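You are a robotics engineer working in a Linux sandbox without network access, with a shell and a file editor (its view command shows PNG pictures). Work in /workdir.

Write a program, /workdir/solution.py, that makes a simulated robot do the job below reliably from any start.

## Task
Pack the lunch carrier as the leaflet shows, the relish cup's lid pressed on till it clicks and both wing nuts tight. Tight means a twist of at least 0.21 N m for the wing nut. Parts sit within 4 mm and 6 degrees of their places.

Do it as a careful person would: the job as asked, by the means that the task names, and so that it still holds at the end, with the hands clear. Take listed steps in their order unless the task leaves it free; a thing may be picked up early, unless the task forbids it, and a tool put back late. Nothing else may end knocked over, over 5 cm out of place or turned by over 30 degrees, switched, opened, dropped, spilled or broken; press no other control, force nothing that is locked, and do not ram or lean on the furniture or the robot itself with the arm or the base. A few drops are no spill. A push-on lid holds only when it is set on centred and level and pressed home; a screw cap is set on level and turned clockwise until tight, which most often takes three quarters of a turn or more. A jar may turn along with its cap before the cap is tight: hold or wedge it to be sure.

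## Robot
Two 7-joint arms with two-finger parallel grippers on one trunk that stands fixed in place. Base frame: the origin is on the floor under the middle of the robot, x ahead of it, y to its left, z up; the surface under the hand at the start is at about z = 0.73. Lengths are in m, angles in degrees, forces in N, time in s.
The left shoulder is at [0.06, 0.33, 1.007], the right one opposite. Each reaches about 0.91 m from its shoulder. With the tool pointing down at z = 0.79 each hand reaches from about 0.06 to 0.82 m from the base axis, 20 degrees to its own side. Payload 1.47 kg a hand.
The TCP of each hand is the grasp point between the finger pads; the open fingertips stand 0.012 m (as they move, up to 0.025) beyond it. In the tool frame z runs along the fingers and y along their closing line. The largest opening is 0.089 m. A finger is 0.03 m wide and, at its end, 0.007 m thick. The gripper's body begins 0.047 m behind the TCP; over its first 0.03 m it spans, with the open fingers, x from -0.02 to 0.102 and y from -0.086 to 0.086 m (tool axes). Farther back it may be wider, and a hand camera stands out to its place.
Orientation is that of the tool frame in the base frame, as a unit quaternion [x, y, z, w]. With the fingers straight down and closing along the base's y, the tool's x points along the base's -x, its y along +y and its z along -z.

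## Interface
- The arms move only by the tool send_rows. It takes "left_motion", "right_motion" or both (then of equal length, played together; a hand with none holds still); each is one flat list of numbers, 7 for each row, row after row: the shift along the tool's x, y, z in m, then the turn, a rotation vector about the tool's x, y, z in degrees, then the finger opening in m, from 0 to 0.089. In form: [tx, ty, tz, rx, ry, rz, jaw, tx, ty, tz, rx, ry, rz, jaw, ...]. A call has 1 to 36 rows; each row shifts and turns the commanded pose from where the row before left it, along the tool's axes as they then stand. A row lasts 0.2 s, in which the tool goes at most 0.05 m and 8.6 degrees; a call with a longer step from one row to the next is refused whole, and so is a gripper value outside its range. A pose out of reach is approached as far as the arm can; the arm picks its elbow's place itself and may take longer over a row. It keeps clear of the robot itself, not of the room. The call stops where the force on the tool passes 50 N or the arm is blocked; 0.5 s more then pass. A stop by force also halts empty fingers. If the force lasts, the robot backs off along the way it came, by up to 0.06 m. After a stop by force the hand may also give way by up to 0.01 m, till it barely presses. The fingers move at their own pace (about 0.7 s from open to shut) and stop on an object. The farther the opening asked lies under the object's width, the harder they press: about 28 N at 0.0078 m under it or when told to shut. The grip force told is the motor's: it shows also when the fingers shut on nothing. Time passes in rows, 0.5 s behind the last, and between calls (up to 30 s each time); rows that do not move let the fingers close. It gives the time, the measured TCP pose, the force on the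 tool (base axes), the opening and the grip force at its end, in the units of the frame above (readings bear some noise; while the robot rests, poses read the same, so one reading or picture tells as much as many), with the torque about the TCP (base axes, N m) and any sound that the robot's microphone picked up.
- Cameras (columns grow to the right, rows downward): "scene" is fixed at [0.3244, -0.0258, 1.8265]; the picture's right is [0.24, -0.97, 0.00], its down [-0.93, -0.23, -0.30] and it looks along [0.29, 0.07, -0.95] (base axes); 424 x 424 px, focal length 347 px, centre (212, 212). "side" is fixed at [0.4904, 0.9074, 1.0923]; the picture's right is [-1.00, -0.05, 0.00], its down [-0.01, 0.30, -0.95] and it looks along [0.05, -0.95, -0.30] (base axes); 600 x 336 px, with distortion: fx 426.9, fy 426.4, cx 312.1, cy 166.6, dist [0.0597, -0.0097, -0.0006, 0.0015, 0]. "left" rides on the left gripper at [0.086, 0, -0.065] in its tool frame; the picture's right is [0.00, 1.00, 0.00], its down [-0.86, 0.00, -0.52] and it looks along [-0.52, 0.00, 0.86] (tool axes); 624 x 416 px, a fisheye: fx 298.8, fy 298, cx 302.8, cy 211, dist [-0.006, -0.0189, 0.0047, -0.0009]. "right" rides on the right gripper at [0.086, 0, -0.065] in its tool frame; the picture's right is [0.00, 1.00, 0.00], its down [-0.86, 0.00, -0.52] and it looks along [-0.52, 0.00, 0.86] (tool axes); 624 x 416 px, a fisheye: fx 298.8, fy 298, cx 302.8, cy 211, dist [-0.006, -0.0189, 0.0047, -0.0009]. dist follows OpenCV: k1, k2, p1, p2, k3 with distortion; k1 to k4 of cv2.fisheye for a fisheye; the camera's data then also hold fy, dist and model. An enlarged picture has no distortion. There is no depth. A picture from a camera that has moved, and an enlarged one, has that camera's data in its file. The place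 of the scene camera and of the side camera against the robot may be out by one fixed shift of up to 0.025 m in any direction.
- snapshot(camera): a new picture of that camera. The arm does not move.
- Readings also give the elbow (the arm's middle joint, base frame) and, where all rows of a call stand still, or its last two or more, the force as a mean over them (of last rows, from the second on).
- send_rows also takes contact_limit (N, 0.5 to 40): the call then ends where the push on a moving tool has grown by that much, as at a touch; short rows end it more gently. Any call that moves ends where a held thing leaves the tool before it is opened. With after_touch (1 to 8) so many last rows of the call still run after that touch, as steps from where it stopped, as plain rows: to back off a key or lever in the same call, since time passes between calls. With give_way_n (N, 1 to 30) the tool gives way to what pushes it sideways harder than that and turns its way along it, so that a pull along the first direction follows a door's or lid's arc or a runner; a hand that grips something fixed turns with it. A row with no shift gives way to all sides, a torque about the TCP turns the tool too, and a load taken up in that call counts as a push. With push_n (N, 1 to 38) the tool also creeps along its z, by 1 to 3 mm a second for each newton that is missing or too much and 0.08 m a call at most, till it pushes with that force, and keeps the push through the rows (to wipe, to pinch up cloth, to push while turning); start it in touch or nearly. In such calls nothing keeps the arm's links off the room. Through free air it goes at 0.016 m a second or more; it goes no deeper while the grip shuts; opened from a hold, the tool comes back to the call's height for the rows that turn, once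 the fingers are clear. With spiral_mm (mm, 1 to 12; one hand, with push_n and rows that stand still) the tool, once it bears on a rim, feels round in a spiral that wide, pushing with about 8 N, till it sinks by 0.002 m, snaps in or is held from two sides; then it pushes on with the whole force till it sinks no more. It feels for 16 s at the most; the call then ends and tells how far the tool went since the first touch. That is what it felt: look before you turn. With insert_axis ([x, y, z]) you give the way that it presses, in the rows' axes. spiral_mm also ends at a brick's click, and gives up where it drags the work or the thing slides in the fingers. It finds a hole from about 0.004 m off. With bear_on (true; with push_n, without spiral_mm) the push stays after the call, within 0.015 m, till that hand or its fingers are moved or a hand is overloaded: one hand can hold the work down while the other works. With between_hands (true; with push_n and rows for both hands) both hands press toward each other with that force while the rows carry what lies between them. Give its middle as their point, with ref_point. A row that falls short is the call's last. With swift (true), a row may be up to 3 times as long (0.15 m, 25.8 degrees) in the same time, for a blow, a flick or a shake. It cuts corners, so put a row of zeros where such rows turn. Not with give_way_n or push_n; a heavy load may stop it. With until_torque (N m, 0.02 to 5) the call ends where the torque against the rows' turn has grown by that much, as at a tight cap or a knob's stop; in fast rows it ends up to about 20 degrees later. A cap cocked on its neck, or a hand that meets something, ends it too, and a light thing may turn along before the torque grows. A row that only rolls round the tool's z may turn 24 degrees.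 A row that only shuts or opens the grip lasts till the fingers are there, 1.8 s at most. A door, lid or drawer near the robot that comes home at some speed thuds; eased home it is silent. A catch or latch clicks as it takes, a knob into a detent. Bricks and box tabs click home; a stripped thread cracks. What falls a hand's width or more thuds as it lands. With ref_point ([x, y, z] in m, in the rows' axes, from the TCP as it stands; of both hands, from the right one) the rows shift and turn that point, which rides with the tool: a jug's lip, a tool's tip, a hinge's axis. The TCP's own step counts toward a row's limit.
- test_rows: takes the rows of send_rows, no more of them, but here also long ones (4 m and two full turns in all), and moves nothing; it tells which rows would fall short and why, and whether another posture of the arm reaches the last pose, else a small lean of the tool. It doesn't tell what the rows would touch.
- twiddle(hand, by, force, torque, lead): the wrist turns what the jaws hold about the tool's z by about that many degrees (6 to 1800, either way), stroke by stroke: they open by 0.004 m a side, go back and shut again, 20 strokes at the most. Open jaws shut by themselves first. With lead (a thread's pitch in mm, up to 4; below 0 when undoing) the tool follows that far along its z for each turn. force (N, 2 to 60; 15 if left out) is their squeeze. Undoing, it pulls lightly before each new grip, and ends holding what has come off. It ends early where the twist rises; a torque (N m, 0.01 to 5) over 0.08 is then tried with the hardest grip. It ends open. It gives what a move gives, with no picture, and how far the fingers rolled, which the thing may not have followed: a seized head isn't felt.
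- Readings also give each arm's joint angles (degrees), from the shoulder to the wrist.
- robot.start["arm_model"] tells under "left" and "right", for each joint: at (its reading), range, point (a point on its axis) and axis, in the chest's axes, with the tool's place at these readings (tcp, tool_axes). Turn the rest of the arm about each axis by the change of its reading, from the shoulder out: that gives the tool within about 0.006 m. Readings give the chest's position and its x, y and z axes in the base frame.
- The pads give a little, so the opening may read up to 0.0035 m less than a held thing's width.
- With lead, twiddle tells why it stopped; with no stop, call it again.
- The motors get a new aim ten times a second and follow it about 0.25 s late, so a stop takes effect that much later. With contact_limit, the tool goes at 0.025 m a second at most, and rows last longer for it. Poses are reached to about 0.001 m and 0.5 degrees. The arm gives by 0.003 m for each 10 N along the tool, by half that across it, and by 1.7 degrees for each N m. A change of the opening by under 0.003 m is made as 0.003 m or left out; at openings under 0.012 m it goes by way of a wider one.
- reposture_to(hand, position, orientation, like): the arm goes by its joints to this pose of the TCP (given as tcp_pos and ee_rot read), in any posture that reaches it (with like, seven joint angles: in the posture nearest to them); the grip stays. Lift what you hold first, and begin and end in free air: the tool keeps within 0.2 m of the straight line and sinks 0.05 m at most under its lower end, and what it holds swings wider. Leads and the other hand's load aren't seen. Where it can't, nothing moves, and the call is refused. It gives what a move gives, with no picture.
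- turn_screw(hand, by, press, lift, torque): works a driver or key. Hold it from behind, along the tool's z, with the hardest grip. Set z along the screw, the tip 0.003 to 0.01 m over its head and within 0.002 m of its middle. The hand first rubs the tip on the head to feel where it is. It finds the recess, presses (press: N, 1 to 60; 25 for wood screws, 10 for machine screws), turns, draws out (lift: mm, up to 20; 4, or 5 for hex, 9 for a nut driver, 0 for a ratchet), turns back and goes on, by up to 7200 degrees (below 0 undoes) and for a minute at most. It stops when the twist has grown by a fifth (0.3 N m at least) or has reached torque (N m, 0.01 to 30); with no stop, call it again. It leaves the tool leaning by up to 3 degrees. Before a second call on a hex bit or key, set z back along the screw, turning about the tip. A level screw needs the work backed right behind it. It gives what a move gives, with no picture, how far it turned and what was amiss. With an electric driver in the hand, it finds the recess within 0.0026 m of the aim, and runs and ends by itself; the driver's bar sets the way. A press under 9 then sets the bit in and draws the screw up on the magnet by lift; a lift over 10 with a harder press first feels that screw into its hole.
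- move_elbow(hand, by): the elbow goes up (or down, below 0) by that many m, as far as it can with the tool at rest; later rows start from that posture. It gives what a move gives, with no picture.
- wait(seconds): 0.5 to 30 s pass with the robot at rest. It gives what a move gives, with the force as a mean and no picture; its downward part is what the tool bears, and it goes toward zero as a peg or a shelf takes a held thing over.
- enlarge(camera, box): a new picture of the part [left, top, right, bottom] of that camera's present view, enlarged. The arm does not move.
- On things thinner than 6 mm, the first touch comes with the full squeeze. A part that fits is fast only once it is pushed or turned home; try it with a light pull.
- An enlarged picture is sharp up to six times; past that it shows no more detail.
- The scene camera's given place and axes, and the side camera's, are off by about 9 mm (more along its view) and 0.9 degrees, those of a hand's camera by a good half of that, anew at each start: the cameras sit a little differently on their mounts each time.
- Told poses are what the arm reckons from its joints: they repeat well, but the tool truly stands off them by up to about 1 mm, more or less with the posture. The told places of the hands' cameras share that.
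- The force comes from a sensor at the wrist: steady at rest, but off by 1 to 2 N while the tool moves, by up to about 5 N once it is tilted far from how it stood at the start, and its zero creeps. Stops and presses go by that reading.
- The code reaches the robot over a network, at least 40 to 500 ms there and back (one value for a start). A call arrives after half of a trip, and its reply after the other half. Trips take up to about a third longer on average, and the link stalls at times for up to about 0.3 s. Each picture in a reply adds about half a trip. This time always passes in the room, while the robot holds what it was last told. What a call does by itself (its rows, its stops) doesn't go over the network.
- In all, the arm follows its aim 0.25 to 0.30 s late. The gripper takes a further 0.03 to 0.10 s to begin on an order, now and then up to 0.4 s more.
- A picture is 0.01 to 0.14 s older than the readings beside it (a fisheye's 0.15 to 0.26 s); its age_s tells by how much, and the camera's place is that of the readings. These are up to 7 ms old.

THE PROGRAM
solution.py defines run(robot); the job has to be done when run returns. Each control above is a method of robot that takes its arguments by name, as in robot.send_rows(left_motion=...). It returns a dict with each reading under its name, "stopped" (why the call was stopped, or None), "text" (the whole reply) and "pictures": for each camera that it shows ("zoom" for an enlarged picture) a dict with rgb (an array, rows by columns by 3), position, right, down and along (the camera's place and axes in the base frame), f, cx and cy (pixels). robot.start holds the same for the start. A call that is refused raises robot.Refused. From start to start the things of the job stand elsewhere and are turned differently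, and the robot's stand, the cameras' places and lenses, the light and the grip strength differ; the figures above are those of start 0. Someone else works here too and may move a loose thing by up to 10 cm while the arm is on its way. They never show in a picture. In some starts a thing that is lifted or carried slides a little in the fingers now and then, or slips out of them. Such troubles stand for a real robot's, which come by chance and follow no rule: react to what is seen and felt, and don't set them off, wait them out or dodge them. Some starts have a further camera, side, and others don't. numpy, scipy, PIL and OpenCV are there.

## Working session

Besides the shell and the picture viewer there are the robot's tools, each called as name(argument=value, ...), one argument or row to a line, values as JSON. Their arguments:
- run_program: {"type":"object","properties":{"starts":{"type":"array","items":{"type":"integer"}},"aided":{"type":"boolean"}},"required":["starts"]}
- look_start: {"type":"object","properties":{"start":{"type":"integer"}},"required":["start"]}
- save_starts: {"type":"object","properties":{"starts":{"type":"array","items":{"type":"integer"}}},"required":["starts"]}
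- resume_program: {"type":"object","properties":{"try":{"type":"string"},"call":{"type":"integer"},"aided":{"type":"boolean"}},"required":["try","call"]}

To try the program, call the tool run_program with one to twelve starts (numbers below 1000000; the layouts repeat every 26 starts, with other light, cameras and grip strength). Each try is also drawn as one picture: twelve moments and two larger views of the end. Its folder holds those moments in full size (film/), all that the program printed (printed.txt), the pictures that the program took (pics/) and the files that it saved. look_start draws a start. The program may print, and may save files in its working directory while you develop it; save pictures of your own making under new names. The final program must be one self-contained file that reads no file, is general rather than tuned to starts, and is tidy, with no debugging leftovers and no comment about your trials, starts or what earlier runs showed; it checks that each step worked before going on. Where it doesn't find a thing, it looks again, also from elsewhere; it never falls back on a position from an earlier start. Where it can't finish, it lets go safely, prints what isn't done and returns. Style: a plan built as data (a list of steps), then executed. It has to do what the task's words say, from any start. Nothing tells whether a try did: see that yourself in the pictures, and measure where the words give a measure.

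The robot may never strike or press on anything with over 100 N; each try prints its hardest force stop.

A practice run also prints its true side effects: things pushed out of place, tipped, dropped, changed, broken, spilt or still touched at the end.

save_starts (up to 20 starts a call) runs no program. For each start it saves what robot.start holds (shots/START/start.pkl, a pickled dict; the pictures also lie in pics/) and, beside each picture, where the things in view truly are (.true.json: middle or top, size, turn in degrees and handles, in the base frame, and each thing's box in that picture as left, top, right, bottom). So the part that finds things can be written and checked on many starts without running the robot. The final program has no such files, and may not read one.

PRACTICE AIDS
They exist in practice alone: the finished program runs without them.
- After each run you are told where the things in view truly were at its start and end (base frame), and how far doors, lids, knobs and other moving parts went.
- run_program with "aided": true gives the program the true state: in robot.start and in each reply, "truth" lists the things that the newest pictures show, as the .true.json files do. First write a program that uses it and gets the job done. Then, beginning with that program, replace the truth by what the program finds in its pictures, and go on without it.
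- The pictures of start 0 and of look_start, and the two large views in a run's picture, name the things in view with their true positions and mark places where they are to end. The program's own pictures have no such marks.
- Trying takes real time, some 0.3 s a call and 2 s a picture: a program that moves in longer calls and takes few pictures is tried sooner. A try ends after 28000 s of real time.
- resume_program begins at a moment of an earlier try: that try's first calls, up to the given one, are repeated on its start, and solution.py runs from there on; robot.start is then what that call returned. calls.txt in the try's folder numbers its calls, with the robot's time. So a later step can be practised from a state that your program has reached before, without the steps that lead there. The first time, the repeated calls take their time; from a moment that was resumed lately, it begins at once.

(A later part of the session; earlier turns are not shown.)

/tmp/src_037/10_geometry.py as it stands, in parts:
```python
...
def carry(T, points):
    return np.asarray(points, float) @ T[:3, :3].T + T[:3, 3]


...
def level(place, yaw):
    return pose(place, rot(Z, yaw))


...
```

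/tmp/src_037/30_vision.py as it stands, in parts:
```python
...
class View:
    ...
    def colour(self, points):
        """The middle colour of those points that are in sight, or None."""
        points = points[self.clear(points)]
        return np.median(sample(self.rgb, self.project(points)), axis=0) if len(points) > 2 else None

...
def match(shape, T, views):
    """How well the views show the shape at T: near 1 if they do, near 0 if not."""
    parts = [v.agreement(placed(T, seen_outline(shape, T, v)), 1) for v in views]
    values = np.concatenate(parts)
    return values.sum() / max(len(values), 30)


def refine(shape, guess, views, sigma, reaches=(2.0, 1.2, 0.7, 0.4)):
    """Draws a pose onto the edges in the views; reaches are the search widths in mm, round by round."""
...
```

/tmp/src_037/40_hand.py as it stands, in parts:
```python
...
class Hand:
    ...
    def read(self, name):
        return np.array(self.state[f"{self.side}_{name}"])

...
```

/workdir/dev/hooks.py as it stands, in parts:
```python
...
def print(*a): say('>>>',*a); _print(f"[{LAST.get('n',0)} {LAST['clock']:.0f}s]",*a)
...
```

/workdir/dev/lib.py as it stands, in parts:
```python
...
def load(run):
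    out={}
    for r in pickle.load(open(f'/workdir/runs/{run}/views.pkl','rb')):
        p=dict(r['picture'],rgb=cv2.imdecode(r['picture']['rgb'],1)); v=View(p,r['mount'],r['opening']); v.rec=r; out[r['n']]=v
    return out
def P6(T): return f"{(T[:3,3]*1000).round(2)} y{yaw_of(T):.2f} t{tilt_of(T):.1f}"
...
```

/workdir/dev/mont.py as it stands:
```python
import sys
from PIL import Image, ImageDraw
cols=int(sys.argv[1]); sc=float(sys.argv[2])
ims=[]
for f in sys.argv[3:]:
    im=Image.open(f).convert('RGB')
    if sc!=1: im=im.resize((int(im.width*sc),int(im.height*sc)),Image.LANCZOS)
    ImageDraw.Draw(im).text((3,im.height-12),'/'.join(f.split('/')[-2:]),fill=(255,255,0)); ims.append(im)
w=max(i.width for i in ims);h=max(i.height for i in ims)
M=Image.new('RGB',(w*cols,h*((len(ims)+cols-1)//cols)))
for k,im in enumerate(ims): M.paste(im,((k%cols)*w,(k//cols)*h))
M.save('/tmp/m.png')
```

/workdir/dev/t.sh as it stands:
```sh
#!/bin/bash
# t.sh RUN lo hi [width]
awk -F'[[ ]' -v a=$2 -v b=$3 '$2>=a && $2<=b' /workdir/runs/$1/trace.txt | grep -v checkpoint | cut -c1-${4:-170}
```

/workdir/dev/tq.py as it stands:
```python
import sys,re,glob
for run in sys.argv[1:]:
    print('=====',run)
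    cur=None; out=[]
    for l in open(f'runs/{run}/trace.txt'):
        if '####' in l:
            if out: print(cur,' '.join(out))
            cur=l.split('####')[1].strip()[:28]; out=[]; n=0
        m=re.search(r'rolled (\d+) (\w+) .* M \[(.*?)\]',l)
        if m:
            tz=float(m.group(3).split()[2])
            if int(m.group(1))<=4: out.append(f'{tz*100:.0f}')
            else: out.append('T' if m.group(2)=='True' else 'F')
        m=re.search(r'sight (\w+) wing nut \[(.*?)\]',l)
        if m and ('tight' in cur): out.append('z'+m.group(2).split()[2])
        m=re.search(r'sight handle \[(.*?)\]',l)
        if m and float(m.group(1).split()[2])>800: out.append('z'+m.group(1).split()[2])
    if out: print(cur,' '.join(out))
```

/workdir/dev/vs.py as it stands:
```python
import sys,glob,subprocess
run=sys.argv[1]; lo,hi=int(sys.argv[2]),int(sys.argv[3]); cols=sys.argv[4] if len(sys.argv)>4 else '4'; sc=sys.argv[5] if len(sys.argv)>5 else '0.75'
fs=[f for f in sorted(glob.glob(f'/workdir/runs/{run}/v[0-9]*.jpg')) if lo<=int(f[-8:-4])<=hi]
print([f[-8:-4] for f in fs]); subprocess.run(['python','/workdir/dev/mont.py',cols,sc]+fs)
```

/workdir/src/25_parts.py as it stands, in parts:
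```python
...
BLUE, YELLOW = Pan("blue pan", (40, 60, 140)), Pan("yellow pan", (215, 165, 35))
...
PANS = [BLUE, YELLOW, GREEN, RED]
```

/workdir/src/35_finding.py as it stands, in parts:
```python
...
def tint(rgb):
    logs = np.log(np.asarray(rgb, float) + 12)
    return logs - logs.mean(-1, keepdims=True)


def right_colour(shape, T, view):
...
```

run_program(
  starts=[120,121,122,123,124,125,126,127,128,129,130,131],
)

```text
start 120: the program ran to its end; ended at 1601 s after 972 calls; force stops 0; side effects: none; picture: runs/037_start120/film.png
truly, at the start (base frame, m): carrier frame middle [0.593, -0.028, 0.83], turned 90.0 degrees; blue lunch pan middle [0.56, -0.39, 0.759], turned 0.0 degrees; yellow lunch pan middle [0.52, 0.363, 0.759], turned -148.0 degrees; green lunch pan middle [0.56, -0.24, 0.759], turned 0.0 degrees; red lunch pan middle [0.56, 0.18, 0.759], turned 0.0 degrees; relish cup middle [0.735, 0.22, 0.75], turned -90.0 degrees; lunch pan lid middle [0.733, 0.335, 0.751], turned -90.0 degrees; carrier handle middle [0.735, -0.26, 0.778], turned -90.0 degrees; relish cup lid middle [0.735, 0.138, 0.744], turned -90.0 degrees; wing nut middle [0.682, -0.347, 0.745], turned 59.0 degrees; wing nut middle [0.791, -0.393, 0.745], turned 61.0 degrees; parts board middle [0.63, 0.255, 0.734], turned -90.0 degrees
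truly, at the end (base frame, m): carrier frame middle [0.593, -0.027, 0.83], turned 88.0 degrees; blue lunch pan middle [0.594, -0.027, 0.757], turned 88.0 degrees; yellow lunch pan middle [0.594, -0.028, 0.795], turned 88.0 degrees; green lunch pan middle [0.594, -0.027, 0.833], turned 88.0 degrees; red lunch pan middle [0.595, -0.027, 0.871], turned -92.0 degrees; relish cup middle [0.594, -0.027, 0.871], turned -73.0 degrees; lunch pan lid middle [0.592, -0.027, 0.9], turned 149.0 degrees; carrier handle middle [0.594, -0.027, 0.925], turned -92.0 degrees; relish cup lid middle [0.594, -0.027, 0.88], turned -72.0 degrees; wing nut middle [0.596, 0.047, 0.929], turned 47.0 degrees; wing nut middle [0.591, -0.101, 0.929], turned 144.0 degrees; parts board middle [0.63, -0.315, 0.734], turned -90.0 degrees; parts board middle [0.63, 0.255, 0.734], turned -90.0 degrees
truly, parts that move: second towel arm turns from 0 (shut) to 122 (open) degrees: 77 at the start, 77 to 77 on the way, 77 at the end; third towel arm turns from 0 (shut) to 122 (open) degrees: 117 at the start, 117 to 117 on the way, 117 at the end
[972 1600s] The carrier is packed and both wing nuts are tight.

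start 121: the program ran to its end; ended at 1878 s after 950 calls; force stops 0; side effects: none; picture: runs/037_start121/film.png
truly, at the start (base frame, m): carrier frame middle [0.541, 0.061, 0.83], turned 178.0 degrees; blue lunch pan middle [0.514, -0.35, 0.759], turned -178.0 degrees; yellow lunch pan middle [0.544, 0.396, 0.759], turned -170.0 degrees; green lunch pan middle [0.568, -0.162, 0.759], turned 114.0 degrees; red lunch pan middle [0.56, 0.23, 0.759], turned 0.0 degrees; relish cup middle [0.735, 0.27, 0.75], turned -90.0 degrees; lunch pan lid middle [0.733, 0.385, 0.751], turned -90.0 degrees; carrier handle middle [0.735, -0.21, 0.778], turned -90.0 degrees; relish cup lid middle [0.735, 0.188, 0.744], turned -90.0 degrees; wing nut middle [0.694, -0.328, 0.745], turned 133.0 degrees; wing nut middle [0.79, -0.271, 0.745], turned 90.0 degrees; parts board middle [0.63, 0.305, 0.734], turned -90.0 degrees
truly, at the end (base frame, m): carrier frame middle [0.55, 0.067, 0.83], turned 177.0 degrees; blue lunch pan middle [0.551, 0.068, 0.758], turned 177.0 degrees; yellow lunch pan middle [0.55, 0.068, 0.796], turned 177.0 degrees; green lunch pan middle [0.551, 0.066, 0.834], turned -3.0 degrees; red lunch pan middle [0.551, 0.067, 0.872], turned -3.0 degrees; relish cup middle [0.552, 0.067, 0.872], turned -52.0 degrees; lunch pan lid middle [0.55, 0.067, 0.901], turned 129.0 degrees; carrier handle middle [0.551, 0.068, 0.925], turned 176.0 degrees; relish cup lid middle [0.552, 0.067, 0.881], turned -51.0 degrees; wing nut middle [0.476, 0.072, 0.931], turned -117.0 degrees; wing nut middle [0.624, 0.063, 0.929], turned 34.0 degrees; parts board middle [0.63, 0.305, 0.734], turned -90.0 degrees; parts board middle [0.63, -0.265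, 0.734], turned -90.0 degrees
truly, parts that move: second towel arm turns from 0 (shut) to 122 (open) degrees: 77 at the start, 77 to 77 on the way, 77 at the end; lowest towel arm turns from 0 (shut) to 122 (open) degrees: 42 at the start, 42 to 42 on the way, 42 at the end
[950 1878s] The carrier is packed and both wing nuts are tight.

start 122: the program ran to its end; ended at 1530 s after 1027 calls; force stops 0; side effects: none; picture: runs/037_start122/film.png
truly, at the start (base frame, m): carrier frame middle [0.55, 0.006, 0.83], turned -155.0 degrees; blue lunch pan middle [0.56, -0.34, 0.759], turned 0.0 degrees; yellow lunch pan middle [0.56, 0.403, 0.759], turned 109.0 degrees; green lunch pan middle [0.56, -0.19, 0.759], turned 0.0 degrees; red lunch pan middle [0.555, 0.232, 0.759], turned 0.0 degrees; relish cup middle [0.73, 0.27, 0.75], turned -90.0 degrees; lunch pan lid middle [0.729, 0.385, 0.751], turned -90.0 degrees; carrier handle middle [0.735, -0.21, 0.778], turned -90.0 degrees; relish cup lid middle [0.73, 0.188, 0.744], turned -90.0 degrees; wing nut middle [0.776, -0.269, 0.745], turned 7.0 degrees; wing nut middle [0.734, -0.332, 0.745], turned -152.0 degrees; parts board middle [0.63, -0.265, 0.734], turned -90.0 degrees; parts board middle [0.626, 0.306, 0.734], turned -90.0 degrees
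truly, at the end (base frame, m): carrier frame middle [0.556, 0.012, 0.83], turned -157.0 degrees; blue lunch pan middle [0.556, 0.013, 0.757], turned 23.0 degrees; yellow lunch pan middle [0.557, 0.012, 0.795], turned 23.0 degrees; green lunch pan middle [0.557, 0.011, 0.833], turned 23.0 degrees; red lunch pan middle [0.558, 0.011, 0.871], turned 23.0 degrees; relish cup middle [0.558, 0.011, 0.871], turned -13.0 degrees; lunch pan lid middle [0.558, 0.011, 0.9], turned -133.0 degrees; carrier handle middle [0.556, 0.012, 0.925], turned -157.0 degrees; relish cup lid middle [0.558, 0.011, 0.88], turned -33.0 degrees; wing nut middle [0.625, 0.04, 0.929], turned -159.0 degrees; wing nut middle [0.488, -0.017, 0.929], turned 75.0 degrees; parts board middle [0.625, 0.306, 0.734], turned -91.0 degrees; parts board middle [0.631, -0.265, 0.734], turned -90.0 degrees
truly, parts that move: second towel arm turns from 0 (shut) to 122 (open) degrees: 77 at the start, 77 to 77 on the way, 77 at the end
[1027 1530s] The carrier is packed and both wing nuts are tight.

start 123: the program ran to its end; ended at 1011 s after 660 calls; force stops 0; side effects: none; picture: runs/037_start123/film.png
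truly, at the start (base frame, m): carrier frame middle [0.532, -0.064, 0.83], turned 100.0 degrees; blue lunch pan middle [0.56, -0.44, 0.759], turned 0.0 degrees; yellow lunch pan middle [0.568, 0.335, 0.759], turned -54.0 degrees; green lunch pan middle [0.56, -0.29, 0.759], turned 0.0 degrees; red lunch pan middle [0.56, 0.13, 0.759], turned 0.0 degrees; relish cup middle [0.735, 0.17, 0.75], turned -90.0 degrees; lunch pan lid middle [0.733, 0.285, 0.751], turned -90.0 degrees; carrier handle middle [0.735, -0.31, 0.778], turned -90.0 degrees; relish cup lid middle [0.735, 0.088, 0.744], turned -90.0 degrees; wing nut middle [0.8, -0.372, 0.738], turned -140.0 degrees; wing nut middle [0.691, -0.359, 0.745], turned -129.0 degrees; parts board middle [0.63, 0.205, 0.734], turned -90.0 degrees; parts board middle [0.63, -0.365, 0.734], turned -90.0 degrees
truly, at the end (base frame, m): carrier frame middle [0.532, -0.064, 0.83], turned 100.0 degrees; blue lunch pan middle [0.533, -0.064, 0.757], turned 100.0 degrees; yellow lunch pan middle [0.532, -0.065, 0.795], turned 100.0 degrees; green lunch pan middle [0.533, -0.062, 0.834], turned 100.0 degrees; red lunch pan middle [0.533, -0.064, 0.872], turned -80.0 degrees; relish cup middle [0.533, -0.062, 0.871], turned -31.0 degrees; lunch pan lid middle [0.533, -0.063, 0.901], turned -29.0 degrees; carrier handle middle [0.532, -0.064, 0.925], turned -79.0 degrees; relish cup lid middle [0.533, -0.062, 0.88], turned -50.0 degrees; wing nut middle [0.807, -0.371, 0.737], turned -142.0 degrees; wing nut middle [0.692, -0.36, 0.745], turned -128.0 degrees; parts board middle [0.632, -0.364, 0.734], turned -90.0 degrees
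truly, parts that move: second towel arm turns from 0 (shut) to 122 (open) degrees: 77 at the start, 77 to 77 on the way, 77 at the end; lowest towel arm turns from 0 (shut) to 122 (open) degrees: 42 at the start, 42 to 42 on the way, 42 at the end
[414 623s] Could not set the first wing nut on a rod: there is no free way to take the first wing nut.
[444 671s] Could not set the first wing nut on a rod: there is no free way to take the first wing nut.
[487 733s] Could not set the first wing nut on a rod: the first wing nut is not in the fingers as it was.
[519 785s] Could not set the first wing nut on a rod: there is no free way to take the first wing nut.
[548 832s] Could not set the first wing nut on a rod: there is no free way to take the first wing nut.
[578 880s] Could not set the first wing nut on a rod: there is no free way to take the first wing nut.
[608 927s] Could not set the first wing nut on a rod: there is no free way to take the first wing nut.
[638 975s] Could not set the first wing nut on a rod: there is no free way to take the first wing nut.
[660 1011s] Not done: set the first wing nut on a rod; spin the first wing nut down; set the second wing nut on the other rod; spin the second wing nut down; tighten the first wing nut; tighten the second wing nut.

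start 124: the program ran to its end; ended at 1781 s after 1086 calls; force stops 0; side effects: none; picture: runs/037_start124/film.png
truly, at the start (base frame, m): carrier frame middle [0.59, -0.03, 0.83], turned -90.0 degrees; blue lunch pan middle [0.56, -0.39, 0.759], turned 0.0 degrees; yellow lunch pan middle [0.557, 0.404, 0.759], turned 101.0 degrees; green lunch pan middle [0.519, -0.225, 0.759], turned -29.0 degrees; red lunch pan middle [0.565, 0.184, 0.759], turned -1.0 degrees; relish cup middle [0.741, 0.22, 0.75], turned -91.0 degrees; lunch pan lid middle [0.741, 0.335, 0.751], turned -91.0 degrees; carrier handle middle [0.735, -0.26, 0.778], turned -90.0 degrees; relish cup lid middle [0.739, 0.138, 0.744], turned -91.0 degrees; wing nut middle [0.679, -0.348, 0.745], turned 68.0 degrees; wing nut middle [0.76, -0.415, 0.747], turned -90.0 degrees; parts board middle [0.63, -0.315, 0.734], turned -90.0 degrees; parts board middle [0.637, 0.257, 0.734], turned -91.0 degrees
truly, at the end (base frame, m): carrier frame middle [0.59, -0.027, 0.83], turned -89.0 degrees; blue lunch pan middle [0.591, -0.027, 0.757], turned 91.0 degrees; yellow lunch pan middle [0.591, -0.027, 0.795], turned -89.0 degrees; green lunch pan middle [0.591, -0.027, 0.833], turned 91.0 degrees; red lunch pan middle [0.591, -0.027, 0.871], turned -88.0 degrees; relish cup middle [0.592, -0.026, 0.871], turned -50.0 degrees; lunch pan lid middle [0.59, -0.028, 0.9], turned -149.0 degrees; carrier handle middle [0.591, -0.026, 0.925], turned -88.0 degrees; relish cup lid middle [0.592, -0.026, 0.88], turned -30.0 degrees; wing nut middle [0.592, -0.101, 0.929], turned 120.0 degrees; wing nut middle [0.589, 0.047, 0.929], turned -142.0 degrees; parts board middle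 [0.63, -0.315, 0.734], turned -90.0 degrees; parts board middle [0.638, 0.257, 0.734], turned -91.0 degrees
truly, parts that move: second towel arm turns from 0 (shut) to 122 (open) degrees: 77 at the start, 77 to 77 on the way, 77 at the end; third towel arm turns from 0 (shut) to 122 (open) degrees: 117 at the start, 117 to 117 on the way, 117 at the end
[658 1074s] Could not set the second wing nut on the other rod: a rod is not where it was.
[669 1090s] Could not set the second wing nut on the other rod: a rod is not where it was.
[1086 1781s] The carrier is packed and both wing nuts are tight.

start 125: the program ran to its end; ended at 1757 s after 1022 calls; force stops 0; side effects: none; picture: runs/037_start125/film.png
truly, at the start (base frame, m): carrier frame middle [0.578, 0.003, 0.83], turned -90.0 degrees; blue lunch pan middle [0.56, -0.34, 0.759], turned 0.0 degrees; yellow lunch pan middle [0.565, 0.464, 0.759], turned 59.0 degrees; green lunch pan middle [0.528, -0.191, 0.759], turned -10.0 degrees; red lunch pan middle [0.56, 0.23, 0.759], turned 0.0 degrees; relish cup middle [0.735, 0.27, 0.75], turned -90.0 degrees; lunch pan lid middle [0.733, 0.385, 0.751], turned -90.0 degrees; carrier handle middle [0.735, -0.21, 0.778], turned -90.0 degrees; relish cup lid middle [0.735, 0.188, 0.744], turned -90.0 degrees; wing nut middle [0.672, -0.357, 0.745], turned -84.0 degrees; wing nut middle [0.782, -0.365, 0.745], turned -170.0 degrees; parts board middle [0.63, 0.305, 0.734], turned -90.0 degrees; parts board middle [0.63, -0.265, 0.734], turned -90.0 degrees
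truly, at the end (base frame, m): carrier frame middle [0.579, 0.009, 0.83], turned -100.0 degrees; blue lunch pan middle [0.58, 0.009, 0.757], turned 80.0 degrees; yellow lunch pan middle [0.58, 0.008, 0.795], turned -100.0 degrees; green lunch pan middle [0.58, 0.009, 0.833], turned 80.0 degrees; red lunch pan middle [0.58, 0.009, 0.871], turned -99.0 degrees; relish cup middle [0.58, 0.008, 0.871], turned -60.0 degrees; lunch pan lid middle [0.578, 0.007, 0.9], turned 160.0 degrees; carrier handle middle [0.58, 0.01, 0.925], turned -100.0 degrees; relish cup lid middle [0.58, 0.008, 0.88], turned -40.0 degrees; wing nut middle [0.566, -0.064, 0.929], turned 120.0 degrees; wing nut middle [0.593, 0.082, 0.929], turned -47.0 degrees; parts board middle [0.631, 0.305, 0.734], turned -90.0 degrees; parts board middle [0.63, -0.265, 0.734], turned -90.0 degrees
truly, parts that move: second towel arm turns from 0 (shut) to 122 (open) degrees: 77 at the start, 77 to 77 on the way, 77 at the end
[1022 1757s] The carrier is packed and both wing nuts are tight.

start 126: the program ran to its end; ended at 1603 s after 974 calls; force stops 0; side effects: none; picture: runs/037_start126/film.png
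truly, at the start (base frame, m): carrier frame middle [0.535, 0.011, 0.83], turned -66.0 degrees; blue lunch pan middle [0.56, -0.34, 0.759], turned 0.0 degrees; yellow lunch pan middle [0.543, 0.416, 0.759], turned -150.0 degrees; green lunch pan middle [0.56, -0.19, 0.759], turned 0.0 degrees; red lunch pan middle [0.56, 0.23, 0.759], turned 0.0 degrees; relish cup middle [0.735, 0.27, 0.75], turned -90.0 degrees; lunch pan lid middle [0.733, 0.385, 0.751], turned -90.0 degrees; carrier handle middle [0.735, -0.21, 0.778], turned -90.0 degrees; relish cup lid middle [0.735, 0.188, 0.744], turned -90.0 degrees; wing nut middle [0.703, -0.34, 0.745], turned -20.0 degrees; wing nut middle [0.781, -0.302, 0.745], turned 177.0 degrees; parts board middle [0.63, 0.305, 0.734], turned -90.0 degrees
truly, at the end (base frame, m): carrier frame middle [0.53, 0.021, 0.83], turned -82.0 degrees; blue lunch pan middle [0.53, 0.021, 0.757], turned 98.0 degrees; yellow lunch pan middle [0.53, 0.02, 0.795], turned 98.0 degrees; green lunch pan middle [0.53, 0.02, 0.833], turned -83.0 degrees; red lunch pan middle [0.53, 0.02, 0.871], turned -82.0 degrees; relish cup middle [0.53, 0.02, 0.871], turned -46.0 degrees; lunch pan lid middle [0.528, 0.02, 0.9], turned 114.0 degrees; carrier handle middle [0.53, 0.021, 0.925], turned -82.0 degrees; relish cup lid middle [0.53, 0.02, 0.88], turned -46.0 degrees; wing nut middle [0.54, -0.052, 0.929], turned 145.0 degrees; wing nut middle [0.519, 0.094, 0.929], turned -2.0 degrees; parts board middle [0.63, 0.305, 0.734], turned -90.0 degrees; parts board middle [0.631, -0.265, 0.734], turned -90.0 degrees
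truly, parts that move: brown carton back bottom flap turns from 90 (shut) to 0 (open) degrees: 0 at the start, 0 to 0 on the way, 0 at the end; brown carton right bottom flap turns from 90 (shut) to 0 (open) degrees: -0 at the start, -0 to -0 on the way, -0 at the end; second towel arm turns from 0 (shut) to 122 (open) degrees: 77 at the start, 77 to 77 on the way, 77 at the end; lowest towel arm turns from 0 (shut) to 122 (open) degrees: 42 at the start, 42 to 42 on the way, 42 at the end
[974 1602s] The carrier is packed and both wing nuts are tight.

start 127: the program ran to its end; ended at 1991 s after 1106 calls; force stops 0; side effects: none; picture: runs/037_start127/film.png
truly, at the start (base frame, m): carrier frame middle [0.553, 0.109, 0.83], turned 12.0 degrees; blue lunch pan middle [0.56, -0.29, 0.759], turned 0.0 degrees; yellow lunch pan middle [0.55, 0.505, 0.759], turned -138.0 degrees; green lunch pan middle [0.522, -0.113, 0.759], turned 23.0 degrees; red lunch pan middle [0.506, 0.31, 0.759], turned -174.0 degrees; relish cup middle [0.735, 0.32, 0.75], turned -90.0 degrees; lunch pan lid middle [0.733, 0.435, 0.751], turned -90.0 degrees; carrier handle middle [0.735, -0.16, 0.778], turned -90.0 degrees; relish cup lid middle [0.735, 0.238, 0.744], turned -90.0 degrees; wing nut middle [0.773, -0.23, 0.745], turned 62.0 degrees; wing nut middle [0.656, -0.205, 0.745], turned 37.0 degrees; parts board middle [0.63, -0.215, 0.734], turned -90.0 degrees; parts board middle [0.63, 0.355, 0.734], turned -90.0 degrees
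truly, at the end (base frame, m): carrier frame middle [0.56, 0.115, 0.83], turned 8.0 degrees; blue lunch pan middle [0.561, 0.115, 0.757], turned 8.0 degrees; yellow lunch pan middle [0.561, 0.115, 0.795], turned -172.0 degrees; green lunch pan middle [0.56, 0.114, 0.833], turned 8.0 degrees; red lunch pan middle [0.561, 0.114, 0.871], turned -172.0 degrees; relish cup middle [0.559, 0.112, 0.872], turned -52.0 degrees; lunch pan lid middle [0.56, 0.112, 0.9], turned 165.0 degrees; carrier handle middle [0.56, 0.114, 0.925], turned -172.0 degrees; relish cup lid middle [0.559, 0.112, 0.881], turned -38.0 degrees; wing nut middle [0.487, 0.104, 0.929], turned 69.0 degrees; wing nut middle [0.633, 0.125, 0.929], turned 173.0 degrees; parts board middle [0.63, 0.355, 0.734], turned -90.0 degrees
truly, parts that move: second towel arm turns from 0 (shut) to 122 (open) degrees: 77 at the start, 77 to 77 on the way, 77 at the end; lowest towel arm turns from 0 (shut) to 122 (open) degrees: 42 at the start, 42 to 42 on the way, 42 at the end
[271 466s] Could not set the lid on the relish cup: the relish cup lid is not in the fingers as it was.
[1106 1990s] The carrier is packed and both wing nuts are tight.

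start 128: the program ran to its end; ended at 1340 s after 699 calls; force stops 0; side effects: none; picture: runs/037_start128/film.png
truly, at the start (base frame, m): carrier frame middle [0.579, 0.035, 0.83], turned -2.0 degrees; blue lunch pan middle [0.509, -0.36, 0.759], turned -10.0 degrees; yellow lunch pan middle [0.514, 0.439, 0.759], turned -62.0 degrees; green lunch pan middle [0.528, -0.208, 0.759], turned 4.0 degrees; red lunch pan middle [0.529, 0.247, 0.759], turned -175.0 degrees; relish cup middle [0.733, 0.267, 0.75], turned -90.0 degrees; lunch pan lid middle [0.731, 0.382, 0.751], turned -90.0 degrees; carrier handle middle [0.735, -0.21, 0.778], turned -90.0 degrees; relish cup lid middle [0.733, 0.185, 0.744], turned -90.0 degrees; wing nut middle [0.776, -0.318, 0.745], turned 142.0 degrees; wing nut middle [0.76, -0.365, 0.747], turned -90.0 degrees; parts board middle [0.63, -0.265, 0.734], turned -90.0 degrees
truly, at the end (base frame, m): carrier frame middle [0.579, 0.035, 0.83], turned -2.0 degrees; blue lunch pan middle [0.579, 0.036, 0.758], turned -2.0 degrees; yellow lunch pan middle [0.514, 0.439, 0.759], turned -62.0 degrees; green lunch pan middle [0.528, -0.208, 0.759], turned 4.0 degrees; red lunch pan middle [0.529, 0.247, 0.759], turned -175.0 degrees; relish cup middle [0.733, 0.267, 0.75], turned -90.0 degrees; lunch pan lid middle [0.731, 0.382, 0.751], turned -90.0 degrees; carrier handle middle [0.735, -0.21, 0.778], turned -90.0 degrees; relish cup lid middle [0.733, 0.185, 0.744], turned -90.0 degrees; wing nut middle [0.774, -0.317, 0.745], turned 142.0 degrees; wing nut middle [0.76, -0.365, 0.747], turned -90.0 degrees; parts board middle [0.628, 0.302, 0.734], turned -90.0 degrees; parts board middle [0.63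, -0.265, 0.734], turned -90.0 degrees
[132 243s] Could not thread the yellow pan on the rods: the yellow pan is nowhere to be seen.
[209 391s] Could not thread the yellow pan on the rods: the yellow pan is nowhere to be seen.
[286 537s] Could not thread the yellow pan on the rods: the yellow pan is nowhere to be seen.
[364 685s] Could not thread the yellow pan on the rods: the yellow pan is nowhere to be seen.
[447 846s] Could not thread the yellow pan on the rods: the yellow pan is nowhere to be seen.
[525 996s] Could not thread the yellow pan on the rods: the yellow pan is nowhere to be seen.
[603 1147s] Could not thread the yellow pan on the rods: the yellow pan is nowhere to be seen.
[680 1295s] Could not thread the yellow pan on the rods: the yellow pan is nowhere to be seen.
[699 1340s] Not done: thread the yellow pan on the rods; thread the green pan on the rods; thread the red pan on the rods; set the relish cup in the red pan; set the lid on the relish cup; press the relish cup's lid home; centre the relish cup in the red pan; set the pan lid on the red pan; thread the handle on the rods; set the first wing nut on a rod; spin the first wing nut down; set the second wing nut on the other rod; spin the second wing nut down; tighten the first wing nut; tighten the second wing nut.

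start 129: the program ran to its end; ended at 1132 s after 725 calls; force stops 0; side effects: none; picture: runs/037_start129/film.png
truly, at the start (base frame, m): carrier frame middle [0.543, 0.086, 0.83], turned 104.0 degrees; blue lunch pan middle [0.59, -0.311, 0.759], turned 29.0 degrees; yellow lunch pan middle [0.56, 0.43, 0.759], turned 0.0 degrees; green lunch pan middle [0.56, -0.14, 0.759], turned 0.0 degrees; red lunch pan middle [0.56, 0.28, 0.759], turned 0.0 degrees; relish cup middle [0.735, 0.32, 0.75], turned -90.0 degrees; lunch pan lid middle [0.733, 0.435, 0.751], turned -90.0 degrees; carrier handle middle [0.735, -0.16, 0.778], turned -90.0 degrees; relish cup lid middle [0.735, 0.238, 0.744], turned -90.0 degrees; wing nut middle [0.785, -0.259, 0.745], turned -109.0 degrees; wing nut middle [0.76, -0.315, 0.747], turned -90.0 degrees; parts board middle [0.63, 0.355, 0.734], turned -90.0 degrees; parts board middle [0.63, -0.215, 0.734], turned -90.0 degrees
truly, at the end (base frame, m): carrier frame middle [0.543, 0.086, 0.83], turned 104.0 degrees; blue lunch pan middle [0.544, 0.086, 0.757], turned -76.0 degrees; yellow lunch pan middle [0.544, 0.085, 0.795], turned -76.0 degrees; green lunch pan middle [0.543, 0.085, 0.833], turned -76.0 degrees; red lunch pan middle [0.544, 0.086, 0.871], turned -76.0 degrees; relish cup middle [0.544, 0.087, 0.871], turned -30.0 degrees; lunch pan lid middle [0.544, 0.085, 0.9], turned -70.0 degrees; carrier handle middle [0.544, 0.086, 0.925], turned -76.0 degrees; relish cup lid middle [0.544, 0.087, 0.88], turned -50.0 degrees; wing nut middle [0.807, -0.272, 0.743], turned 174.0 degrees; wing nut middle [0.76, -0.315, 0.747], turned -90.0 degrees; parts board middle [0.63, 0.355, 0.734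], turned -90.0 degrees; parts board middle [0.63, -0.215, 0.734], turned -90.0 degrees
truly, parts that move: second towel arm turns from 0 (shut) to 122 (open) degrees: 77 at the start, 77 to 77 on the way, 77 at the end; third towel arm turns from 0 (shut) to 122 (open) degrees: 117 at the start, 117 to 117 on the way, 117 at the end
[489 767s] Could not set the first wing nut on a rod: the first wing nut is not in the fingers as it was.
[520 810s] Could not set the first wing nut on a rod: there is no free way to take the first wing nut.
[554 872s] Could not set the first wing nut on a rod: there is no free way to take the first wing nut.
[583 909s] Could not set the first wing nut on a rod: there is no free way to take the first wing nut.
[617 970s] Could not set the first wing nut on a rod: there is no free way to take the first wing nut.
[647 1009s] Could not set the first wing nut on a rod: there is no free way to take the first wing nut.
[676 1051s] Could not set the first wing nut on a rod: there is no free way to take the first wing nut.
[705 1092s] Could not set the first wing nut on a rod: there is no free way to take the first wing nut.
[725 1132s] Not done: set the first wing nut on a rod; spin the first wing nut down; set the second wing nut on the other rod; spin the second wing nut down; tighten the first wing nut; tighten the second wing nut.

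start 130: the program ran to its end; ended at 1811 s after 1118 calls; force stops 0; side effects: none; picture: runs/037_start130/film.png
truly, at the start (base frame, m): carrier frame middle [0.586, -0.031, 0.83], turned -96.0 degrees; blue lunch pan middle [0.529, -0.406, 0.759], turned 154.0 degrees; yellow lunch pan middle [0.504, 0.374, 0.759], turned -144.0 degrees; green lunch pan middle [0.56, -0.24, 0.759], turned 0.0 degrees; red lunch pan middle [0.56, 0.18, 0.759], turned 0.0 degrees; relish cup middle [0.748, 0.238, 0.75], turned 87.0 degrees; lunch pan lid middle [0.733, 0.335, 0.751], turned -90.0 degrees; carrier handle middle [0.735, -0.26, 0.778], turned -90.0 degrees; relish cup lid middle [0.735, 0.138, 0.744], turned -90.0 degrees; wing nut middle [0.722, -0.376, 0.745], turned 38.0 degrees; wing nut middle [0.694, -0.328, 0.745], turned -32.0 degrees; parts board middle [0.63, 0.255, 0.734], turned -90.0 degrees; parts board middle [0.63, -0.315, 0.734], turned -90.0 degrees
truly, at the end (base frame, m): carrier frame middle [0.616, 0.122, 0.838], turned 174.0 degrees; blue lunch pan middle [0.616, 0.122, 0.765], turned 174.0 degrees; yellow lunch pan middle [0.616, 0.121, 0.803], turned -5.0 degrees; green lunch pan middle [0.616, 0.121, 0.841], turned -6.0 degrees; red lunch pan middle [0.615, 0.122, 0.88], turned 175.0 degrees; relish cup middle [0.589, 0.124, 0.879], turned 126.0 degrees; lunch pan lid middle [0.613, 0.121, 0.909], turned 140.0 degrees; carrier handle middle [0.615, 0.122, 0.933], turned 174.0 degrees; relish cup lid middle [0.589, 0.124, 0.888], turned -134.0 degrees; wing nut middle [0.542, 0.129, 0.937], turned 114.0 degrees; wing nut middle [0.552, 0.177, 0.747], turned 162.0 degrees; parts board middle [0.631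, -0.314, 0.734], turned -90.0 degrees; parts board middle [0.619, 0.255, 0.734], turned -92.0 degrees
truly, parts that move: brown carton back wall turns from 90 (shut) to 0 (open) degrees: 178 at the start, 178 to 178 on the way, 178 at the end; brown carton back bottom flap turns from 90 (shut) to 0 (open) degrees: 0 at the start, 0 to 0 on the way, 0 at the end; brown carton right bottom flap turns from 90 (shut) to 0 (open) degrees: -0 at the start, -0 to -0 on the way, -0 at the end; second towel arm turns from 0 (shut) to 122 (open) degrees: 77 at the start, 77 to 77 on the way, 77 at the end
[273 454s] Could not set the lid on the relish cup: the left arm was stopped: stopped in row 4 (left hand): the held thing left the tool; the commanded pose is now the measured one.
[401 651s] Could not set the pan lid on the red pan: the left arm was stopped: stopped in row 16 (left hand): the held thing left the tool; the commanded pose is now the measured one.
[801 1285s] Could not set the second wing nut on the other rod: the second wing nut does not sit as it should.
[847 1372s] Could not set the second wing nut on the other rod: the left hand met something beside the rod.
[851 1377s] Could not look over the table and find the frame: the left arm was stopped: stopped in row 9 (left hand): the held thing left the tool; the commanded pose is now the measured one.
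[892 1445s] Could not set the second wing nut on the other rod: the left hand met something beside the rod.
[898 1458s] Could not set the second wing nut on the other rod: the left arm was stopped: stopped in row 36 (left hand): the held thing left the tool; the commanded pose is now the measured one.
[937 1520s] Could not set the second wing nut on the other rod: the second wing nut is not in the fingers as it was.
[1006 1624s] Could not set the second wing nut on the other rod: a rod is not where it was.
[1057 1710s] Could not set the second wing nut on the other rod: the left arm was stopped: stopped in row 5 (left hand): the held thing left the tool; the commanded pose is now the measured one.
[1097 1778s] Could not set the second wing nut on the other rod: the left arm was stopped: stopped in row 22 (left hand): the held thing left the tool; the commanded pose is now the measured one.
[1118 1811s] Not done: set the second wing nut on the other rod; spin the second wing nut down; tighten the first wing nut; tighten the second wing nut.

start 131: the program ran to its end; ended at 1761 s after 949 calls; force stops 0; side effects: none; picture: runs/037_start131/film.png
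truly, at the start (base frame, m): carrier frame middle [0.572, 0.125, 0.83], turned -107.0 degrees; blue lunch pan middle [0.518, -0.248, 0.759], turned 20.0 degrees; yellow lunch pan middle [0.529, 0.549, 0.759], turned 152.0 degrees; green lunch pan middle [0.568, -0.062, 0.759], turned -174.0 degrees; red lunch pan middle [0.507, 0.347, 0.759], turned -35.0 degrees; relish cup middle [0.741, 0.366, 0.75], turned -91.0 degrees; lunch pan lid middle [0.741, 0.481, 0.751], turned -91.0 degrees; carrier handle middle [0.735, -0.11, 0.778], turned -90.0 degrees; relish cup lid middle [0.739, 0.284, 0.744], turned -91.0 degrees; wing nut middle [0.754, -0.254, 0.745], turned -122.0 degrees; wing nut middle [0.784, -0.19, 0.745], turned 141.0 degrees; parts board middle [0.63, -0.165, 0.734], turned -90.0 degrees; parts board middle [0.636, 0.403, 0.734], turned -91.0 degrees
truly, at the end (base frame, m): carrier frame middle [0.571, 0.129, 0.83], turned -107.0 degrees; blue lunch pan middle [0.571, 0.128, 0.757], turned -107.0 degrees; yellow lunch pan middle [0.57, 0.129, 0.795], turned 73.0 degrees; green lunch pan middle [0.571, 0.128, 0.833], turned -107.0 degrees; red lunch pan middle [0.571, 0.128, 0.871], turned -107.0 degrees; relish cup middle [0.569, 0.128, 0.871], turned 130.0 degrees; lunch pan lid middle [0.571, 0.129, 0.9], turned -170.0 degrees; carrier handle middle [0.572, 0.128, 0.925], turned -107.0 degrees; relish cup lid middle [0.569, 0.128, 0.88], turned -51.0 degrees; wing nut middle [0.592, 0.199, 0.929], turned 31.0 degrees; wing nut middle [0.549, 0.058, 0.929], turned 157.0 degrees; parts board middle [0.636, 0.403, 0.734], turned -91.0 degrees
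truly, parts that move: second towel arm turns from 0 (shut) to 122 (open) degrees: 77 at the start, 77 to 77 on the way, 77 at the end; lowest towel arm turns from 0 (shut) to 122 (open) degrees: 42 at the start, 42 to 42 on the way, 42 at the end
[949 1761s] The carrier is packed and both wing nuts are tight.
```

```bash
cd /workdir; python dev/tq.py 037_start12[0-7] 2>/dev/null || python dev/tq.py 037_start120 037_start121 037_start122 037_start124 037_start125 037_start126 037_start127 037_start131; for r in runs/037_*; do tail -1 $r/trace.txt; done
```

```text
===== 037_start12[0-7]
===== 037_start120
thread the handle on the rod z884.9
spin the first wing nut down T T T T T T T T T T T T F
spin the second wing nut dow T T T T T T T T T T T F
tighten the first wing nut z919.6 z919.7 44 53
tighten the second wing nut z918.6 z918.9 8 7 9 10 10 11 12 14 15 14 15 17 18 20 19 27 27 25 25 30 28 34 36 40 43
tighten the first wing nut z919.5 z919.3 55 70
===== 037_start121
thread the handle on the rod z883.9
spin the first wing nut down T T T T T T T T T T T T F
spin the second wing nut dow T T T T T T T T F
tighten the first wing nut z917.5 z918.1 11 12 12 14 15 17 18 19 21 24 25 31 33 37 37 44 46
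tighten the second wing nut z920.7 z920.7 15 16 17 24 20 22 24 24 26 30 31 35 36 47 50
tighten the first wing nut z918. z917.9 51 61
===== 037_start122
thread the handle on the rod z885.2
spin the first wing nut down T T T T T T T T T T T T F
spin the second wing nut dow T T T T T T T T T T F
tighten the first wing nut z920. z919.8 30 37 43 49
tighten the second wing nut z919.8 z920. 10 10 11 12 10 10 11 11 13 13 12 13 13 14 15 13 15 16 14 14 16 13 18 18 16 19 18 16 18 23 19 19 22 21 20 22 20 24 21 21 19 21 20 21 22 23 24 26 26 27 31 29 28 33 35 37 37 38 40 41 42 80
tighten the first wing nut z920.1 z920.3 66 79
===== 037_start124
thread the handle on the rod z884.3
spin the first wing nut down T T T T T T T T T T T T F
spin the second wing nut dow T T T T T T T T T T T F
tighten the first wing nut z919.5 z919.8 25 29 33 36 39 47
tighten the second wing nut z917.4 z917.6 4 4 4 4 6 4 6 5 5 5 11 10 7 13 11 8 9 12 12 17 16 17 21 20 20 24 32 33 34 38 37
tighten the first wing nut z918.5 z918.5 65 78
===== 037_start125
thread the handle on the rod z884.
spin the first wing nut down T T T T T T T T T T T T F
spin the second wing nut dow T T T T T T T T T T T F
tighten the first wing nut z918.7 z918.8 14 17 18 20 23 27 29 36 42 49
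tighten the second wing nut z919.9 z920.2 15 21 23 21 24 28 27 34 35 36 37 43 46
tighten the first wing nut z918.9 z919.1 65 65
===== 037_start126
thread the handle on the rod z884.8
spin the first wing nut down T T T T T T T T T T T T F
spin the second wing nut dow T T T T T T T T T T T F
tighten the first wing nut z920.2 z920.2 37 38 47 44
tighten the second wing nut z918.9 z918.7 16 13 15 14 16 20 19 20 18 25 22 24 28 33 30 34 39 39
tighten the first wing nut z920.2 z920.8 59 68
===== 037_start127
thread the handle on the rod z884.3
spin the first wing nut down T T T T T T T T T T T T F
spin the second wing nut dow T T T T T T T T T T F
tighten the first wing nut z917.7 z917.1 38 48
tighten the second wing nut z918.4 z918.3 6 8 7 8 7 9 7 8 12 7 9 8 8 8 11 9 10 13 8 12 13 9 13 10 9 10 9 10 11 11 10 11 12 10 12 12 13 12 12 14 12 12 13 13 14 14 15 16 14 8 14 15 21 19 21 26 23 24 23 21 27 25 27 38 z918.4 z918.9 30 30 30 32 30 32 60 80
tighten the first wing nut z918.2 z917.4 55 71
===== 037_start131
thread the handle on the rod z884.5
spin the first wing nut down T T T T T T T T T T T T F
spin the second wing nut dow T T T T T T T T T T T F
tighten the first wing nut z919.8 z919.6 27 28 35 38 45
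tighten the second wing nut z919. z918.9 10 17 13 19 13 16 16 14 16 15 18 21 21 20 25 27 25 24 29 32 38 36 37 43 46
tighten the first wing nut z919.4 z919.3 69 79
[972 1600s]  real time 3149 cpu 87
[950 1878s]  real time 3566 cpu 94
[1027 1530s]  real time 3258 cpu 101
[660 1011s]  real time 1649 cpu 83
[1086 1781s]  real time 3470 cpu 102
[1022 1757s]  real time 3376 cpu 104
[974 1602s]  real time 3213 cpu 96
[1106 1990s]  real time 4003 cpu 114
[699 1340s]  real time 1946 cpu 228
[725 1132s]  real time 1898 cpu 133
[1118 1811s]  real time 3397 cpu 165
[949 1761s]  real time 3397 cpu 88
```

```bash
cd /workdir; dev/t.sh 037_start128 0 135 210; python dev/vs.py 037_start128 5 100 4 0.6
```

```text
[0 0s] #### look over the table and find the frame
[9 17s] survey l (0.62, 0.29) frame:0.71 green pan:0.83 red pan:0.72 handle:0.24 pan lid:0.97 relish cup:0.95 relish cup lid:0.84 known 6
[19 45s] survey r (0.62, 0.29) blue pan:0.79 handle:0.64 known 8
[23 55s] follow frame [580.9  34.6 729.9] y177.5 t0.0 q0.68 frame [580.9  34.6 730.4] y177.5 t0.0
[24 55s] follow frame [580.6  34.6 730.1] y177.7 t0.0 q0.87 frame [580.6  34.6 730.4] y177.7 t0.0
[24 55s] #### thread the blue pan on the rods
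[24 55s] == blue pan right grip [ 0.  54.  53.1] y180.0 t180.0 at [ 510.4 -359.2  737.5] y169.9 t1.7
[28 61s] rod [652.7  32.  929.9] was [654.6  31.7 930.4] elev 75 q0.86
[32 66s] rod [504.9  37.7 930.3] was [506.7  37.6 930.4] elev 74 q0.80
[32 66s] frame [578.9  34.9 730.4] y177.8 t0.0 miss 0.01
[32 66s] == blue pan right grip [ 0.  54.  53.1] y180.0 t180.0 at [ 510.4 -359.2  737.5] y169.9 t1.7
[37 76s] sight blue pan [ 509.5 -360.3  739. ] y169.5 t0.5 q0.92
[37 76s] == blue pan right grip [ 0.  54.  53.1] y180.0 t180.0 at [ 509.5 -360.3  739. ] y169.5 t0.5
[41 80s] sight blue pan [ 509.1 -360.4  739. ] y169.5 t0.3 q0.89
[43 84s] feel True tool [ 499.6 -413.7  792.7] y-10.6 t179.7 F [ 0.  -0.1  0.5]
[44 85s] closed r [ 499.3 -413.7  792.6] y-10.6 t179.7 lag [ 0.3  0.2 -0.5] F [0.1 0.1 0.6] M [-0.01 -0.1   0.  ] jaw 5.7 27.2
[47 88s] hold vs plan [ 0.   1.1 -0.9  0.5  0.1 -0.7] q0.86 jaw 5.7 27.2
[51 97s] rod [652.9  31.8 929.9] was [652.8  32.  930.4] elev 78 q0.82
[55 101s] hold vs plan [-0.   1.1 -1.2  0.5  0.1 -0.6] q0.87 jaw 5.7 26.6
[56 105s] feel True load [579.4  34.6 913.5] y177.8 t0.1 F [ 0.1  0.3 -2. ]
[62 113s] lined [-0.1  0.   0.3] asked [-0.3  0.4  0.2]
[63 117s] feel True load [578.9  35.3 890.3] y177.8 t0.1 F [ 0.3  0.2 -1.8]
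[65 118s] rod [652.6  31.7 929.9] was [652.8  32.  930.4] elev 56 q0.75
[67 129s] feel False load [578.9  35.8 737.1] y177.7 t0.1 F [ 0.   0.  -1.3]
[72 134s] sight blue pan [579.4  35.9 736.7] y178.0 t0.4 q0.79
[72 134s] #### thread the yellow pan on the rods
[76 140s] survey r (0.62, 0.29)  known 8
[82 152s] survey l (0.62, 0.29)  known 8
[86 158s] survey l (0.62, 0.08) yellow pan:0.74 known 8
[92 171s] survey r (0.62, 0.08)  known 8
[96 179s] survey r (0.62, 0.48)  known 8
[102 189s] survey l (0.62, 0.48)  known 8
[106 196s] survey l (0.52, 0.18) yellow pan:0.80 known 8
[112 208s] survey r (0.52, 0.18)  known 8
[116 214s] survey r (0.52, 0.4)  known 8
[122 224s] survey l (0.52, 0.4) yellow pan:0.81 known 8
[126 230s] survey l (0.68, 0.2)  known 8
[132 243s] survey r (0.68, 0.2)  known 8
[132 243s] >>> Could not thread the yellow pan on the rods: the yellow pan is nowhere to be seen.
[132 243s] #### look over the table and find the frame
['0005', '0009', '0015', '0019', '0023', '0024', '0028', '0032', '0037', '0041', '0047', '0051', '0055', '0065', '0072', '0076', '0082', '0086', '0092', '0096']
```

```bash
cd /workdir; python dev/mont.py 3 0.9 runs/037_start128/v{0009,0082,0086,0102,0106,0122}.jpg; python - <<'E'
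exec(open('/workdir/dev/lib.py').read())
V=load('037_start128')
for n in (9,82,86,102,106,122,126):
    v=V[n]; f=v.rec['fits'].get('yellow pan')
    T=level((0.514,0.439,0.738),-62)
    print(n,v.eye,f and (f[0],P6(f[1])),'match at truth',match(YELLOW,refine(YELLOW,T,[v],YELLOW.leeway),[v]),'colour',v.colour(carry(T,YELLOW.patch)),right_colour(YELLOW,T,v), np.linalg.norm(tint([p.colour for p in PANS])-tint(v.colour(carry(T,YELLOW.patch))),axis=1))
E
```

```text
9 [0.68 0.32 1.09] None match at truth 0.8067386814966311 colour [210.5 186.  121. ] False [1.16 0.82 0.56 0.79]
82 [0.68 0.32 1.09] None match at truth 0.8147701008573663 colour [197.5 174.  111. ] False [1.17 0.8  0.57 0.78]
86 [0.68 0.11 1.09] (np.float64(0.7442398239238122), '[516.71 440.65 737.15] y117.56 t0.3') match at truth 0.7419383930404634 colour [165.  144.   52.5] True [1.55 0.42 0.82 0.78]
102 [0.68 0.51 1.09] None match at truth 0.7661476528781698 colour [185.5 163.5  95. ] False [1.24 0.74 0.6  0.77]
106 [0.58 0.21 1.09] (np.float64(0.7987843163234747), '[516.74 439.76 737.99] y117.68 t0.2') match at truth 0.788780254854102 colour [171.5 147.   50. ] True [1.61 0.36 0.87 0.79]
122 [0.58 0.43 1.09] (np.float64(0.8074488380219833), '[515.95 440.01 738.39] y117.88 t0.6') match at truth 0.8056689028393128 colour [179.5 152.5  58. ] True [1.54 0.43 0.82 0.76]
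126 [0.74 0.23 1.09] None match at truth 0.6216223591403127 colour [183. 163.  81.] False [1.34 0.63 0.66 0.77]
```

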